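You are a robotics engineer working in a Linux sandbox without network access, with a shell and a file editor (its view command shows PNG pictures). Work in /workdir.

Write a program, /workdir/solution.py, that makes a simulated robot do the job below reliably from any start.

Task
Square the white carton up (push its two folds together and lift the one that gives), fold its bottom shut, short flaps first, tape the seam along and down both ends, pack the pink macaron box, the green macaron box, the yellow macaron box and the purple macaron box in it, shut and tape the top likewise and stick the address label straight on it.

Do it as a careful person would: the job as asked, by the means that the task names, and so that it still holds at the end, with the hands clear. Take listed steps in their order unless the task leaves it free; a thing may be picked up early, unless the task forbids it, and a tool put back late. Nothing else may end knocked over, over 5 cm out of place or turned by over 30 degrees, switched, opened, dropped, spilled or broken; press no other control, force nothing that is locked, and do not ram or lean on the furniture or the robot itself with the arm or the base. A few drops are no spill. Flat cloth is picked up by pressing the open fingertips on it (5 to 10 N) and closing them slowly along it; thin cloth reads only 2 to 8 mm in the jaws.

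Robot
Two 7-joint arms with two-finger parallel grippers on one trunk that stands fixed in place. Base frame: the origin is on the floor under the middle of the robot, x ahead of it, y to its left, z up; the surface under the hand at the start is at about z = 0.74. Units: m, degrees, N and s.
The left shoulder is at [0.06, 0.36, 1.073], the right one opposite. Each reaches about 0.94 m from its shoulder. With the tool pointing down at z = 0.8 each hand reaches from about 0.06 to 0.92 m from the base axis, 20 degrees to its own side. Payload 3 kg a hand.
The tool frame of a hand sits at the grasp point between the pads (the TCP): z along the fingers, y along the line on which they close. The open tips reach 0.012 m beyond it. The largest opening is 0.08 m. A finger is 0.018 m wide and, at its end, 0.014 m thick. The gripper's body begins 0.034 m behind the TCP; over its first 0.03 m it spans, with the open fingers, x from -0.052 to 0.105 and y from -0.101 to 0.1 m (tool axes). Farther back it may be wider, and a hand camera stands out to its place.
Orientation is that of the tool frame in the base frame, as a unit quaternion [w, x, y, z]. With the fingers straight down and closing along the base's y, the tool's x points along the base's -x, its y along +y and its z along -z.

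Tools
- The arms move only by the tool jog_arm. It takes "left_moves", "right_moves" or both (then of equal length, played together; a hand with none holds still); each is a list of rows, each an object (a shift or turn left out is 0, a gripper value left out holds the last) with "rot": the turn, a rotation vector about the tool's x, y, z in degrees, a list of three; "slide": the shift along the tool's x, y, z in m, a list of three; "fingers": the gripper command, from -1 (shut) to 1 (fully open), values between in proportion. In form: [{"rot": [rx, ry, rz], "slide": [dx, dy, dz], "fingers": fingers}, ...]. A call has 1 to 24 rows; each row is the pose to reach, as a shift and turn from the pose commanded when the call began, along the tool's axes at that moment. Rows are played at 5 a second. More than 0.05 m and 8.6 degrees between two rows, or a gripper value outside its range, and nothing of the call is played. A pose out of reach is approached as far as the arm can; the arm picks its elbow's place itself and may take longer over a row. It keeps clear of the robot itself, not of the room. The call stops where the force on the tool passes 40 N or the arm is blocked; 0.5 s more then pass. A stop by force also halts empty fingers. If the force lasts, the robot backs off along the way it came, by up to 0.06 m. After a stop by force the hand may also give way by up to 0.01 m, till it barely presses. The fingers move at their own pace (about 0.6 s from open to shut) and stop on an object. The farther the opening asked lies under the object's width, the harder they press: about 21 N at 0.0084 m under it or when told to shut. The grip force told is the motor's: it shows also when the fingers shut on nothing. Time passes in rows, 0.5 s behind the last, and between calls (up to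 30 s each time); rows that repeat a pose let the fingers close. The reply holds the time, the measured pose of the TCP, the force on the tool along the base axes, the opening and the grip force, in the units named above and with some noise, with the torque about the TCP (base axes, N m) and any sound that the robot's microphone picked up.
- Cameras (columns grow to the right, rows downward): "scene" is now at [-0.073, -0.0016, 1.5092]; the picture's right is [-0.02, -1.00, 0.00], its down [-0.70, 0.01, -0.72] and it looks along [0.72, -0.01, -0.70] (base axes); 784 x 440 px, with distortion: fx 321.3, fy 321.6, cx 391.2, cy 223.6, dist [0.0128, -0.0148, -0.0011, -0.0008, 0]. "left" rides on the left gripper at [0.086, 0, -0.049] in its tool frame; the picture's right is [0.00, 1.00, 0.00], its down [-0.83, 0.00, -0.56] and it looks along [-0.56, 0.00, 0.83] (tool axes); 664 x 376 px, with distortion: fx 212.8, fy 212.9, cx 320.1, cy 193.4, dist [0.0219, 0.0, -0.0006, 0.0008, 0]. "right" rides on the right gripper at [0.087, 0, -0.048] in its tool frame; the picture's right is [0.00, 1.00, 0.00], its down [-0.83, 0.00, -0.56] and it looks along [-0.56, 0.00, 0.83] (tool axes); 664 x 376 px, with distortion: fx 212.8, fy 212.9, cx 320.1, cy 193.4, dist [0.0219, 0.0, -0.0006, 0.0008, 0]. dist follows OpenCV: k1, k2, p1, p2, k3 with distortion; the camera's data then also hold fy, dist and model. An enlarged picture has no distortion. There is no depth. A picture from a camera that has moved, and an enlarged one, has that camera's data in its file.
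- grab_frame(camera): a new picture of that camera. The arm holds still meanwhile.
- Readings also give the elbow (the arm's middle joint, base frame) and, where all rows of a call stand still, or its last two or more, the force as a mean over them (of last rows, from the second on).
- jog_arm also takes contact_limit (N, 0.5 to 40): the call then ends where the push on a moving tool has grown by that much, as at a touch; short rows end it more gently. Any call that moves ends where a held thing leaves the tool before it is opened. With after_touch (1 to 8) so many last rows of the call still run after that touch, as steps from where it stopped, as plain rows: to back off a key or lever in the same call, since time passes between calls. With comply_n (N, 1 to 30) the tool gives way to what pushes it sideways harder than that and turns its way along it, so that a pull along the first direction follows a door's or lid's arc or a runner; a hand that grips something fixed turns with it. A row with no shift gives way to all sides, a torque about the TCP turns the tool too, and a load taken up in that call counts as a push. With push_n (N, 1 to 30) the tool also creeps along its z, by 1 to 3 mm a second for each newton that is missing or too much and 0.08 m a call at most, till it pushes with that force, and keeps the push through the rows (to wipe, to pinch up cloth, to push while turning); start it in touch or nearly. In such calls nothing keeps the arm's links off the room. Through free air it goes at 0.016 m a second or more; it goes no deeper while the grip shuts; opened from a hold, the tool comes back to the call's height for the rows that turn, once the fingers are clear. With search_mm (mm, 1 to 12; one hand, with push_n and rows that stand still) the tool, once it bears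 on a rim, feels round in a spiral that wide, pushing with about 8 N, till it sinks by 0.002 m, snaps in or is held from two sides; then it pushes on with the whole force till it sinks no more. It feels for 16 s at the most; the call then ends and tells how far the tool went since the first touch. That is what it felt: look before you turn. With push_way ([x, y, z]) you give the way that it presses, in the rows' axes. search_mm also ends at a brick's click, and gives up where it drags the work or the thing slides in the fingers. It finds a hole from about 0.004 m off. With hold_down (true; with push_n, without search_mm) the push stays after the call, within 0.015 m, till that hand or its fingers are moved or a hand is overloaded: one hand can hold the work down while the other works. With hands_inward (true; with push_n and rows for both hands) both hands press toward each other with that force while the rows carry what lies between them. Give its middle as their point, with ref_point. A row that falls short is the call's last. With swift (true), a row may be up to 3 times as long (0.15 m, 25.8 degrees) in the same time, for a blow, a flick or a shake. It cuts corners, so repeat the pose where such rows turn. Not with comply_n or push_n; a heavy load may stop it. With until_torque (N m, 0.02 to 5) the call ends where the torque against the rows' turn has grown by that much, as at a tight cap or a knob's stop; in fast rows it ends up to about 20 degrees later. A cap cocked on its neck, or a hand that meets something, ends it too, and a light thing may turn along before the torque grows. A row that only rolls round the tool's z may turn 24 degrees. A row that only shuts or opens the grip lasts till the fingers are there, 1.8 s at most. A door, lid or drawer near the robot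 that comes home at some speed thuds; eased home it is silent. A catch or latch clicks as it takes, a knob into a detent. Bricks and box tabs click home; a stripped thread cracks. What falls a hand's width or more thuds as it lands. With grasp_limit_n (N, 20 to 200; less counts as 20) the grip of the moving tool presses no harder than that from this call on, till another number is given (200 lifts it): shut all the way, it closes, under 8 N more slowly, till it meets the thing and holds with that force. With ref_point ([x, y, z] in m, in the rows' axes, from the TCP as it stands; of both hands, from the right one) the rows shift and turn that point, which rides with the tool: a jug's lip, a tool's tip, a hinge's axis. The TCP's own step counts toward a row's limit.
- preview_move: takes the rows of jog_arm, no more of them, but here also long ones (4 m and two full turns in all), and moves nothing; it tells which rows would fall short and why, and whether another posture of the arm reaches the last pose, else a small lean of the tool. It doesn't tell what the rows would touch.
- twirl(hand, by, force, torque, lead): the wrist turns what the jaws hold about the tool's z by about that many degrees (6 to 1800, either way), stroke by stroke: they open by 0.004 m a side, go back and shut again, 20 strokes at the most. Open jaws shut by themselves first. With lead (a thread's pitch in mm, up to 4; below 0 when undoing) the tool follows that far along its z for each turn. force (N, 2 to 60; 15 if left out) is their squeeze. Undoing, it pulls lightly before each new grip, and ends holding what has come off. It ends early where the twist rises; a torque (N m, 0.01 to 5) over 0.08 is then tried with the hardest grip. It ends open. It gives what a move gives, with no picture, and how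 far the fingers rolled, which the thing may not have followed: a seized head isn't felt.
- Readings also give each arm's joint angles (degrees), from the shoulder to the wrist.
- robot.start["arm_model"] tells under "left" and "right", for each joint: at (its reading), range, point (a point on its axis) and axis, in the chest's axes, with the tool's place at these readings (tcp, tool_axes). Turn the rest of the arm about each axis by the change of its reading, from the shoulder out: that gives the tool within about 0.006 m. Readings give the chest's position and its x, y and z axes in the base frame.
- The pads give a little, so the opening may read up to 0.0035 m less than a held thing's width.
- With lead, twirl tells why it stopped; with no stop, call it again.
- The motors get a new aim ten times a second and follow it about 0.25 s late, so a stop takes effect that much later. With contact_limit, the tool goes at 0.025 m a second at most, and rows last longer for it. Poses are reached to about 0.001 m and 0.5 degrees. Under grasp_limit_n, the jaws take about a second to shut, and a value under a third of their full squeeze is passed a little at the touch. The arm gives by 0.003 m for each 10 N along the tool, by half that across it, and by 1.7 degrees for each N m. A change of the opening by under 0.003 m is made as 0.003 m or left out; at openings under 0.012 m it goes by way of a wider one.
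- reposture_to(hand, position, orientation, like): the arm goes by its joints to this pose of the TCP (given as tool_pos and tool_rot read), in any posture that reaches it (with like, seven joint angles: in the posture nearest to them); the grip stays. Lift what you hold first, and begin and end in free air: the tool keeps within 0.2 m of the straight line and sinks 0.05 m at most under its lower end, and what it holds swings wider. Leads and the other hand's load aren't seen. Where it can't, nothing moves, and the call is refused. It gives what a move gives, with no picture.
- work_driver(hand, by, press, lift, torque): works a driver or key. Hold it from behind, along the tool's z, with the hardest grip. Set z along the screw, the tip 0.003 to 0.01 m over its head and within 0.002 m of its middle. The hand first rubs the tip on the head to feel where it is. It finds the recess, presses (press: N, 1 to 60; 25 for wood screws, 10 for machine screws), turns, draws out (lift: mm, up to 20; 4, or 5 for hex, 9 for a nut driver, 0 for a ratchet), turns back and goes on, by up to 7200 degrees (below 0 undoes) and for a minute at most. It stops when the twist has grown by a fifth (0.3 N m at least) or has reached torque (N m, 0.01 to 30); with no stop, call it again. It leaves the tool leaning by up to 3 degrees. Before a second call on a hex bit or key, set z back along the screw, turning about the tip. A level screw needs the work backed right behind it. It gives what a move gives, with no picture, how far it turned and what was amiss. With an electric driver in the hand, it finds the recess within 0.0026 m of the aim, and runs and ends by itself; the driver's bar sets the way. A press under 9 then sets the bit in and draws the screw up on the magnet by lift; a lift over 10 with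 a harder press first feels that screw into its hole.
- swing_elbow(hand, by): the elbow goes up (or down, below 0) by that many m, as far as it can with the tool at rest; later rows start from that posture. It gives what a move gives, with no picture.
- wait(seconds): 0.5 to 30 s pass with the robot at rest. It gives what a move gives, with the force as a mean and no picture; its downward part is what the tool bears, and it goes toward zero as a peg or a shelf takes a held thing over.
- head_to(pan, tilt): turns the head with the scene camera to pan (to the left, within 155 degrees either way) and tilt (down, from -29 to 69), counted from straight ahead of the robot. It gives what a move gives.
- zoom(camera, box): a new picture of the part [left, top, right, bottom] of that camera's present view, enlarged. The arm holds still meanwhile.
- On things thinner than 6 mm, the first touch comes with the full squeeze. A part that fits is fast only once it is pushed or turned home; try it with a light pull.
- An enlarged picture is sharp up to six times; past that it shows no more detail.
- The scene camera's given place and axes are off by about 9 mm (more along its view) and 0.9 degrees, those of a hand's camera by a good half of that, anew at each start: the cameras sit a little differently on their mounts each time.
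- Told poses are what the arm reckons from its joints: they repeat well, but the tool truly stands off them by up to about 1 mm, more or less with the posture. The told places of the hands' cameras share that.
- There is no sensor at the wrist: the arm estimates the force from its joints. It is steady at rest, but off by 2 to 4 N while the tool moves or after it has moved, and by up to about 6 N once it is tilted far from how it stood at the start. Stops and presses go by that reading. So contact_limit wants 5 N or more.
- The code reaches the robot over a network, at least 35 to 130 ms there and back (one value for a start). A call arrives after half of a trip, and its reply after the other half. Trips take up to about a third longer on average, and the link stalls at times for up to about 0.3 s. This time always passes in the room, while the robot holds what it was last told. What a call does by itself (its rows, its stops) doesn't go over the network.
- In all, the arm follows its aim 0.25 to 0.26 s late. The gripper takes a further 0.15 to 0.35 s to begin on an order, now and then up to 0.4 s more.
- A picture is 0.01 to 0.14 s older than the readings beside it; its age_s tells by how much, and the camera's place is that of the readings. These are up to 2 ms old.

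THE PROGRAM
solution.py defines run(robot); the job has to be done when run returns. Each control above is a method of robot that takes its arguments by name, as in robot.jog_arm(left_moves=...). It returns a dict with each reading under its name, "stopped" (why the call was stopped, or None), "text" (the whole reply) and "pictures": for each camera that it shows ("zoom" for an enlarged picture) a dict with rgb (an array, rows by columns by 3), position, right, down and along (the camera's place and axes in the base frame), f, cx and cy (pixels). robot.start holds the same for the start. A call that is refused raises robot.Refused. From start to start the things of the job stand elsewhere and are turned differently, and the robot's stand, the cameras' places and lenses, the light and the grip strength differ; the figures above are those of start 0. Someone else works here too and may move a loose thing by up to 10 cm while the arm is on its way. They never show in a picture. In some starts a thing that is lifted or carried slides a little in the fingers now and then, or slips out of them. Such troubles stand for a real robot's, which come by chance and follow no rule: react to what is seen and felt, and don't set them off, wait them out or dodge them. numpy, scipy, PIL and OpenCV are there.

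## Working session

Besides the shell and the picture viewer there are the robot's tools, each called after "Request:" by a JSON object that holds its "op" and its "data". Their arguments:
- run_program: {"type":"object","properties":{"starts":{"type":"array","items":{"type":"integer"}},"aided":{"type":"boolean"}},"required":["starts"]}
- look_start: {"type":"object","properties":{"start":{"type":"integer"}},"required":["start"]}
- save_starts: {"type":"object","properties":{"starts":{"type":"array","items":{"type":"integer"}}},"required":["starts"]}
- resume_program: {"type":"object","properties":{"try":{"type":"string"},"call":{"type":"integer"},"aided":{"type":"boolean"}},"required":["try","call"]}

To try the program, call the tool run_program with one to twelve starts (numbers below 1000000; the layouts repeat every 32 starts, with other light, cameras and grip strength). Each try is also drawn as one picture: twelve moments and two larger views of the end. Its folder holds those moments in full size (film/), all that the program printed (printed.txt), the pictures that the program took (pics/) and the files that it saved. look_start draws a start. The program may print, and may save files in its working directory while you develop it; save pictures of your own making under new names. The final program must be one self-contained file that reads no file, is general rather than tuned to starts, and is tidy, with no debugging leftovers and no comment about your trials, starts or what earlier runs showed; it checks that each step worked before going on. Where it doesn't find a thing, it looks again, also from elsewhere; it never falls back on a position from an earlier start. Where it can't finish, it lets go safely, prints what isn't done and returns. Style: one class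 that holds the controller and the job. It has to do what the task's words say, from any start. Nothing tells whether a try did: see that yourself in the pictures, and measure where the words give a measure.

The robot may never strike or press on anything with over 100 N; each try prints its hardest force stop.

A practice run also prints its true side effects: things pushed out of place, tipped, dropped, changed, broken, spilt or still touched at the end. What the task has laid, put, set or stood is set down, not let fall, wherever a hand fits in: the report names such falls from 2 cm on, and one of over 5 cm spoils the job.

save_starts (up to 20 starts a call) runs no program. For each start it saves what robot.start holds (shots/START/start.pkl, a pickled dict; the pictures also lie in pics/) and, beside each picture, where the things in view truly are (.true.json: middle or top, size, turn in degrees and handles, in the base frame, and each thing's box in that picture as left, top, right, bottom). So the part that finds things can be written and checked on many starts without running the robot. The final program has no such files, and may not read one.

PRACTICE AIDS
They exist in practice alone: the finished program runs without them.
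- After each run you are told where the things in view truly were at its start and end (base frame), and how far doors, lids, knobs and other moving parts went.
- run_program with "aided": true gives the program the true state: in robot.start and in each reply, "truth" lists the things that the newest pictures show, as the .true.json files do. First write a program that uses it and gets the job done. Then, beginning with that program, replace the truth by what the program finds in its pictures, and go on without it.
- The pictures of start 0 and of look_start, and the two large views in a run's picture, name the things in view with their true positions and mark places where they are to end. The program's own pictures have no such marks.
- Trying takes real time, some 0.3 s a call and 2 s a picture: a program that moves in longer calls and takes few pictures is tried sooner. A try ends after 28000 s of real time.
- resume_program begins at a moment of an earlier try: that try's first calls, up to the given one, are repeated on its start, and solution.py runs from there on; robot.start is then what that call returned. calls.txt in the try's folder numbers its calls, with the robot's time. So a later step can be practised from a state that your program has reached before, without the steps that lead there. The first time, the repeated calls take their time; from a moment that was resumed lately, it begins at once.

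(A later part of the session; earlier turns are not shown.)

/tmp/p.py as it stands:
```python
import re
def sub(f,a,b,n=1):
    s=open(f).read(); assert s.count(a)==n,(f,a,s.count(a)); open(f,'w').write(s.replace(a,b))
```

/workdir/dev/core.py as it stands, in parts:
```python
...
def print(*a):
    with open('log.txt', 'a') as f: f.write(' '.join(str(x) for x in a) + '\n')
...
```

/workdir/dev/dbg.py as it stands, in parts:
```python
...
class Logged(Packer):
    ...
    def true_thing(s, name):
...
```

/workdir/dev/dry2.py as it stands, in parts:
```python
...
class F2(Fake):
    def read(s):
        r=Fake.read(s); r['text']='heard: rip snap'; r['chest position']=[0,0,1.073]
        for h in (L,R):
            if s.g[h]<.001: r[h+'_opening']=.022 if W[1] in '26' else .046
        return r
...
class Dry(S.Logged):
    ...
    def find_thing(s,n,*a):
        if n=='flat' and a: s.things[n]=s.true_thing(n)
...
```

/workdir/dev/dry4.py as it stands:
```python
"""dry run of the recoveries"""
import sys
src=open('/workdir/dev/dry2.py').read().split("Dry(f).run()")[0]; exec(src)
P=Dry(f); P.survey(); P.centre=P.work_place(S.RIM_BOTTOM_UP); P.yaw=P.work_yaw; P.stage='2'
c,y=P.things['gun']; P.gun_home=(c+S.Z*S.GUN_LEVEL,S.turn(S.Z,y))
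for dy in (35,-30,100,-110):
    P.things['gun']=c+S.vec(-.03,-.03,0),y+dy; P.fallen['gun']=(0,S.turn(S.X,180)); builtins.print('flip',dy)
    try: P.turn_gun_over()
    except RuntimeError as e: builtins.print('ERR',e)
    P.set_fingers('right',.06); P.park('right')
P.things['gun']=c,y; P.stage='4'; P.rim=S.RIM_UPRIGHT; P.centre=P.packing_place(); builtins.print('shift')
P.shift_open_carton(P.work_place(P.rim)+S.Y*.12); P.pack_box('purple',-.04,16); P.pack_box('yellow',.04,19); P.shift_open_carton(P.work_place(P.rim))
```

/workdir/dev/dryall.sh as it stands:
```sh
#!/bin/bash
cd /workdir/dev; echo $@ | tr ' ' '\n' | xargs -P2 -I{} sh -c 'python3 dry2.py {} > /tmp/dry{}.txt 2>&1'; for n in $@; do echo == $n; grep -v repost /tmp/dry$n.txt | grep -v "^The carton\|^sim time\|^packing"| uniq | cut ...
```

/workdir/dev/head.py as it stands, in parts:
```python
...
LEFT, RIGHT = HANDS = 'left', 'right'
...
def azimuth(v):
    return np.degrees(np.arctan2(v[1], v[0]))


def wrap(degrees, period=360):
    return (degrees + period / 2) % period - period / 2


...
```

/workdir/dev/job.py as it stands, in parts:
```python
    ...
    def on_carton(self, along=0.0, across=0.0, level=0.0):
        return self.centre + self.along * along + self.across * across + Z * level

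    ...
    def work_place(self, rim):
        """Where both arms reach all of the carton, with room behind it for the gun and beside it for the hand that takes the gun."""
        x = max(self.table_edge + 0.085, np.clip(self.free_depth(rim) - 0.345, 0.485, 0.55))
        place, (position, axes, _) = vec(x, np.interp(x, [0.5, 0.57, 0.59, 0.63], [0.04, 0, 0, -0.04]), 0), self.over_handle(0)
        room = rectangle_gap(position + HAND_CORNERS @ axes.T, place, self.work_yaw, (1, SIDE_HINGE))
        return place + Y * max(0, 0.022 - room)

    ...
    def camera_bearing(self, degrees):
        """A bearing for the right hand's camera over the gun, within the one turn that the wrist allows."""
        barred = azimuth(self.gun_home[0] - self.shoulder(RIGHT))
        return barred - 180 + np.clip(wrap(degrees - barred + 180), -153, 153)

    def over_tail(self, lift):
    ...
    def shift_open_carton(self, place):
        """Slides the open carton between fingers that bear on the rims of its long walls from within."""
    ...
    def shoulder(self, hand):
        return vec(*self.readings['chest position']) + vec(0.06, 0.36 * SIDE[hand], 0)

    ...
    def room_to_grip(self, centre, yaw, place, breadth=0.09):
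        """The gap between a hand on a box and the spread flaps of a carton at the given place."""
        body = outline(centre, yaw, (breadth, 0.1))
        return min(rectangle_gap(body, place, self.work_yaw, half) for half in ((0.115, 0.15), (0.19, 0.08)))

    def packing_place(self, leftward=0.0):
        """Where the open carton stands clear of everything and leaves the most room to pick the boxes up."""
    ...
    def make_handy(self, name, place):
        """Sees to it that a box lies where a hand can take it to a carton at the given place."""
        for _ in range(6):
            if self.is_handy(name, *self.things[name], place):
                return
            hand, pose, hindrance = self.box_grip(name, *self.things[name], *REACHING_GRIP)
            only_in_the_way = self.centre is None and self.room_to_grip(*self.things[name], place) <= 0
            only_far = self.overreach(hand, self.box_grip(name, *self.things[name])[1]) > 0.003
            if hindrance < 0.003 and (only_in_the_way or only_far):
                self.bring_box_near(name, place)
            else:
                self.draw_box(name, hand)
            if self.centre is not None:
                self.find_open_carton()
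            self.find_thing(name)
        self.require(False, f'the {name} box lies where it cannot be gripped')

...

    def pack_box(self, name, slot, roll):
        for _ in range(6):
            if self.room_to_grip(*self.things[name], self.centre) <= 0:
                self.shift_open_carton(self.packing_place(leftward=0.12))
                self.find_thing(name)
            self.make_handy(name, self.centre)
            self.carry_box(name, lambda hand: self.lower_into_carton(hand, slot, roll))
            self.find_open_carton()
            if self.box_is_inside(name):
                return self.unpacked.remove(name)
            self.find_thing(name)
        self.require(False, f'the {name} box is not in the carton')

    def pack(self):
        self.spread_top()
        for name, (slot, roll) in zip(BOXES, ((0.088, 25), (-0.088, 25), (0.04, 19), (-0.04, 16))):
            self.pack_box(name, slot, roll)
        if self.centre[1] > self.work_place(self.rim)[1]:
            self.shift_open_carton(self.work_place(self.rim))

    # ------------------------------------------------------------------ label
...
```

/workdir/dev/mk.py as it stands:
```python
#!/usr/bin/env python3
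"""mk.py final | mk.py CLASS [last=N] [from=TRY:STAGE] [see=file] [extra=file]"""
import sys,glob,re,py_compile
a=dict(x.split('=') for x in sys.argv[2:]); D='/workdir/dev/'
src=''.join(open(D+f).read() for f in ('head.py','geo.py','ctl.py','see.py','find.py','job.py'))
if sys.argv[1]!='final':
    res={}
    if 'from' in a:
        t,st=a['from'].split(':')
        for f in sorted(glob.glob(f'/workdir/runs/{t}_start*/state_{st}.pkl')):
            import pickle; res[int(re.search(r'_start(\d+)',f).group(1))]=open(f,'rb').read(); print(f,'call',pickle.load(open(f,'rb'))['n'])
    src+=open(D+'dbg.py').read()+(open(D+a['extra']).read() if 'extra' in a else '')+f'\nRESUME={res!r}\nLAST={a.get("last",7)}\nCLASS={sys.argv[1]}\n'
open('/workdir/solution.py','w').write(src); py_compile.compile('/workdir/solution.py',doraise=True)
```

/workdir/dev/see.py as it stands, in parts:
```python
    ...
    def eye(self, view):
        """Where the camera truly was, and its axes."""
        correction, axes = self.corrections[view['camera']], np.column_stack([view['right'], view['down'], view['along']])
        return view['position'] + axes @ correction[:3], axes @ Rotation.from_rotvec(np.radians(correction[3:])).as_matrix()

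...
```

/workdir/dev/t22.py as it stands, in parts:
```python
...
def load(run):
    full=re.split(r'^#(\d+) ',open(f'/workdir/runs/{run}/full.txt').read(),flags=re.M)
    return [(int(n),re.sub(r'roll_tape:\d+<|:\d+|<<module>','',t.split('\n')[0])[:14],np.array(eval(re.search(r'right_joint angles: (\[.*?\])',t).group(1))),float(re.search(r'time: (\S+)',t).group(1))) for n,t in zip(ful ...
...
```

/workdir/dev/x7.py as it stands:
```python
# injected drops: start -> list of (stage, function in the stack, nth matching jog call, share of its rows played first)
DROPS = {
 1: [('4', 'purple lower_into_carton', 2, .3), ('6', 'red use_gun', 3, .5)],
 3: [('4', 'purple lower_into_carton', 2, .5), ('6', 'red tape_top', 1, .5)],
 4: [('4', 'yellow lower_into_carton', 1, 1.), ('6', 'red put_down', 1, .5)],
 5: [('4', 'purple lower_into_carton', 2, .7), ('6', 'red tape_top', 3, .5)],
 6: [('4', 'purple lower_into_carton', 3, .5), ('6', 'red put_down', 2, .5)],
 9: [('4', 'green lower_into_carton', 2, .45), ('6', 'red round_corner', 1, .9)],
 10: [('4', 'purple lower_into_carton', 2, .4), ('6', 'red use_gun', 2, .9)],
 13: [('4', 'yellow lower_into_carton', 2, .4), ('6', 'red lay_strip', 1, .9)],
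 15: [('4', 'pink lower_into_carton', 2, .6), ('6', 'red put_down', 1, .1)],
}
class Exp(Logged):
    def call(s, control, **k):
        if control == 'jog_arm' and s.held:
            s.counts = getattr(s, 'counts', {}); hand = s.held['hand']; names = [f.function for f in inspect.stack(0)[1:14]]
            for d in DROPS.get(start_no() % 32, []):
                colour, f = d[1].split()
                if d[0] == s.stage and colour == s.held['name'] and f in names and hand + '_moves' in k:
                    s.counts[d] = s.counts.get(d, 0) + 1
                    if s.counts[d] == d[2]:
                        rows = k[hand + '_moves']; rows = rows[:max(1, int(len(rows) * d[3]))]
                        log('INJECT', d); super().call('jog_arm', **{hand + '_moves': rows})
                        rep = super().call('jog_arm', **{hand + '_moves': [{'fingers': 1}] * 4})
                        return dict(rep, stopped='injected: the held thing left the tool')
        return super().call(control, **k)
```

```bash
cd /workdir/dev; python3 - <<'E'
import pickle
st=pickle.load(open('/workdir/shots/0/start.pkl','rb'))
print([j['range'] for j in st['arm_model']['right']['joints']] if 'joints' in st['arm_model']['right'] else st['arm_model']['right'])
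E
cat > /tmp/e3.py <<'E'
exec(open('/tmp/p.py').read())
sub('job.py','''        barred = azimuth(self.gun_home[0] - self.shoulder(RIGHT))
        return barred - 180 + np.clip(wrap(degrees - barred + 180), -153, 153)
''','''        middle = azimuth(self.gun_home[0] - self.shoulder(RIGHT)) - 135
        return middle + np.clip(wrap(degrees - middle), -150, 150)
''')
sub('job.py','''                self.shift_open_carton(self.packing_place(leftward=0.12))
                self.find_thing(name)
''','''                self.free_from_flaps(name)
''')
sub('job.py','''    def pack_box(self''','''    def free_from_flaps(self, name):
        """Takes the carton aside for as long as it takes to move a box that has come to lie by its flaps."""
        place = self.centre
        self.shift_open_carton(self.packing_place(leftward=0.12))
        self.find_thing(name)
        self.make_handy(name, place)
        self.shift_open_carton(place)

    def pack_box(self''')
sub('job.py','''        if self.centre[1] > self.work_place(self.rim)[1]:
            self.shift_open_carton(self.work_place(self.rim))
''','')
sub('job.py','''            only_in_the_way = self.centre is None and self.room_to_grip(*self.things[name], place) <= 0
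''','''            clear_of_flaps = self.centre is None or self.room_to_grip(*self.things[name], self.centre) > 0
            only_in_the_way = self.room_to_grip(*self.things[name], place) <= 0
''')
sub('job.py',"if hindrance < 0.003 and (only_in_the_way or only_far):","if hindrance < 0.003 and clear_of_flaps and (only_in_the_way or only_far):")
s=open('dry4.py').read(); s=s[:s.index("P.shift_open")]+'''P.unpacked=['purple']; P.centre=P.packing_place(); P.things['purple']=P.on_carton(0.03,-.125),P.yaw+20; P.fallen['purple']=(0,np.eye(3)); P.pack_box('purple',-.04,16); builtins.print(P.centre)
P.unpacked=['green','yellow','purple']; P.things['purple']=P.true_thing('purple'); P.centre=P.packing_place();P.things['green']=P.on_carton(0.0,.125),P.yaw+10; P.pack_box('green',-.088,25); builtins.print(P.centre)
'''
open('dry4.py','w').write(s)
E
python3 /tmp/e3.py; ./mk.py Logged; for n in 12 29 0 20; do echo == $n; LINK=.036 python3 dry4.py $n 2>&1 | grep -v "repost\|^packing" | uniq | cut -c1-170 | head -24; done
```

```text
{'at': [19.69, -3.08, 4.44, 130.84, 0.23, 52.13, 23.9], 'range': [[-164.0, 164.0], [-99.0, 99.0], [-164.0, 164.0], [6.0, 174.0], [-164.0, 164.0], [-33.0, 179.0], [-209.0, 119.0]], 'point': [[0.06, -0.36, 0.0], [0.06, -0.36, 0.0], [0.044, -0.3657, 0.3155], [0.1192, -0.332, 0.32], [0.4426, -0.1879, 0.15], [0.4426, -0.1879, 0.15], [0.5232, -0.1522, 0.0432]], 'axis': [[0.0, 0.0, 1.0], [-0.337, 0.9415, 0.0], [-0.0507, -0.0181, 0.9986], [-0.4088, 0.9126, -0.0042], [0.7225, 0.3208, -0.6124], [-0.4065, 0.9136, -0.001], [0.0021, -0.0002, -1.0]], 'slides': [False, False, False, False, False, False, False], 'tcp': [0.5235, -0.1522, -0.0568], 'tool_axes': [[-1.0, -0.0016, -0.0021], [-0.0016, 1.0, -0.0002], [0.0021, -0.0002, -1.0]]}
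== 12
flip 35
flip -30
flip 100
flip -110
2 turn_gun_over:1075<<module>:8 !! call 61 clear (0.295, 20, 14, 16) wall (0.155, 99) el [ 199 -313 1365] r err 0.000 lim (4, 7) low 1.095 q[ 18  12   1 103   0  65 115]
2 turn_gun_over:1075<<module>:8 !! call 62 clear (0.301, 4, 14, 26) wall (0.226, 99) el [ 225 -182 1291] r err 0.000 lim (0, 7) low 0.901 q[ 61  37 -45 111  35  47 109]
2 swing_gun_over:1092<unless_dropped:740 !! call 66 clear (0.301, 17, 14, 26) wall (0.283, 99) el [ 183 -229 1346] r err 0.000 lim (2, 7) low 0.792 q[ 69  23 -56 106  22 
2 swing_gun_over:1092<unless_dropped:740 !! call 67 clear (0.311, 0, 14, 26) wall (0.268, 99) el [ 171 -244 1357] r err 0.000 lim (0, 7) low 1.072 q[ 73  20 -63  97  18  
shift
drawn purple [-0.0148 -0.0581  0.    ]
relocated purple (array([ 0.49, -0.36,  0.  ]), np.float64(8.0))
[0.507 0.036 0.   ]
drawn green [0.0555 0.0708 0.    ]
relocated green (array([0.51, 0.34, 0.  ]), np.float64(-2.0))
[0.507 0.036 0.   ]
== 29
flip 35
flip -30
flip 100
flip -110
shift
drawn purple [ 0.0043 -0.0598  0.    ]
relocated purple (array([ 0.64, -0.44,  0.  ]), np.float64(-2.0))
[ 0.635 -0.04   0.   ]
drawn green [0.0499 0.1091 0.    ]
relocated green (array([0.72, 0.24, 0.  ]), np.float64(-12.0))
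[ 0.635 -0.04   0.   ]
== 0
flip 35
flip -30
flip 100
flip -110
2 turn_gun_over:1075<<module>:8 !! call 62 clear (0.303, 3, 14, 26) wall (0.242, 99) el [ 275 -192 1252] r err 0.000 lim (1, 7) low 0.901 q[ 49  45 -37  93  32  54 113]
2 swing_gun_over:1092<unless_dropped:740 !! call 66 clear (0.303, 18, 14, 26) wall (0.293, 99) el [ 244 -219 1303] r err 0.000 lim (2, 7) low 0.792 q[ 52  34 -44  87  24 
2 swing_gun_over:1092<unless_dropped:740 !! call 67 clear (0.31, 0, 14, 26) wall (0.28, 99) el [ 241 -232 1313] r err 0.000 lim (0, 7) low 1.072 q[ 51  31 -46  77  22  81
shift
drawn purple [-0.0066 -0.0596  0.    ]
relocated purple (array([ 0.59, -0.38,  0.  ]), np.float64(8.0))
[0.585 0.    0.   ]
drawn green [0.0174 0.1187 0.    ]
relocated green (array([0.61, 0.3 , 0.  ]), np.float64(-2.0))
[0.585 0.    0.   ]
== 20
flip 35
flip -30
flip 100
flip -110
2 turn_gun_over:1075<<module>:8 !! call 61 clear (0.311, 21, 14, 16) wall (0.207, 99) el [ 111 -332 1394] r err 0.000 lim (4, 7) low 1.091 q[ -2  -5  22 125   2  59 115]
2 turn_gun_over:1075<<module>:8 !! call 62 clear (0.321, 0, 14, 16) wall (0.231, 99) el [ 210 -318 1360] r err 0.000 lim (0, 7) low 0.901 q[ 12  14   8 134  -3  32 119]
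2 turn_gun_over:1077<<module>:8 !! call 63 clear (0.389, 0, 14, 21) wall (0.254, 99) el [ 250 -301 1332] r err 0.000 lim (0, 7) low 0.836 q[ 16  23   3 133  -3  24 119]
2 turn_gun_over:1078<<module>:8 !! call 64 clear (0.406, 0, 14, 21) wall (0.268, 99) el [ 278 -291 1307] r err 0.000 lim (0, 7) low 0.791 q[ 17  30   2 131  -3  19 119]
2 take_hold:699<turn_gun_over:1079 !! call 65 clear (0.414, 0, 14, 21) wall (0.273, 99) el [ 278 -291 1307] r err 0.000 lim (0, 7) low 0.791 q[ 17  30   2 131  -3  19 119
2 swing_gun_over:1092<unless_dropped:740 !! call 66 clear (0.319, 23, 14, 16) wall (0.228, 99) el [ 125 -336 1392] r err 0.000 lim (0, 7) low 0.792 q[ 16  -2   4 128   0 
2 swing_gun_over:1092<unless_dropped:740 !! call 67 clear (0.306, 9, 14, 16) wall (0.221, 99) el [ 101 -343 1397] r err 0.000 lim (3, 7) low 1.072 q[ 15  -7   4 119   1  
shift
drawn purple [-0.0406 -0.0441  0.    ]
relocated purple (array([ 0.44, -0.42,  0.  ]), np.float64(8.0))
[0.485 0.04  0.   ]
drawn green [0.0161 0.0366 0.    ]
relocated green (array([0.5 , 0.34, 0.  ]), np.float64(-2.0))
[0.485 0.04  0.   ]
```

```bash
cd /workdir/dev; python3 - <<'E'
s=open('x7.py').read(); a=s.index('DROPS = {'); b=s.index('class Exp')
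open('x7.py','w').write(s[:a]+'''DROPS = {
 17: [('2', 'gun put_down', 2, .5), ('4', 'green lower_into_carton', 2, .45)],
 18: [('2', 'gun put_down', 2, .9), ('4', 'purple lower_into_carton', 2, .5)],
 19: [('6', 'gun put_down', 1, .9), ('4', 'purple lower_into_carton', 2, .75)],
 22: [('2', 'gun put_down', 2, .3), ('4', 'yellow lower_into_carton', 2, .5)],
 23: [('2', 'gun use_gun', 3, .2), ('4', 'pink lower_into_carton', 2, .5)],
 24: [('6', 'gun put_down', 2, .7), ('4', 'yellow lower_into_carton', 2, .8)],
 25: [('6', 'gun put_down', 1, .7), ('4', 'green lower_into_carton', 2, .6)],
 3: [('6', 'gun put_down', 2, .5), ('4', 'purple lower_into_carton', 2, .5)],
 6: [('6', 'gun put_down', 2, .5), ('4', 'purple lower_into_carton', 2, .7)],
}
'''+s[b:])
E
./mk.py Logged; LINK=.03 ./dryall.sh 17 18 19 22 23 24 25 3 6 10 2>&1 | cut -c1-150; ./mk.py Exp extra=x7.py
```

```text
== 17
taping at [0.585  0.0282 0.    ]
== 18
taping at [0.5403 0.0169 0.    ]
taping at [0.535 0.02  0.   ]
== 19
taping at [0.585 0.    0.   ]
4 spread:972<spread_top:1327 LINK (0.029, 7, 21, 28) [ 311. -232. 1238.]
4 spread:972<spread_top:1327 LINK (0.029, 0, 21, 28) [ 311. -232. 1238.]
taping at [0.585 0.    0.   ]
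== 22
taping at [0.55   0.0157 0.    ]
== 23
taping at [0.55   0.0114 0.    ]
== 24
taping at [0.55   0.0114 0.    ]
== 25
taping at [0.585 0.    0.   ]
== 3
taping at [0.585 0.    0.   ]
== 6
drawn pink [-0.0035  0.0247  0.    ]
taping at [0.55   0.0114 0.    ]
== 10
relocated purple (array([ 0.78, -0.38,  0.  ]), -86.0)
taping at [0.55   0.0157 0.    ]
```

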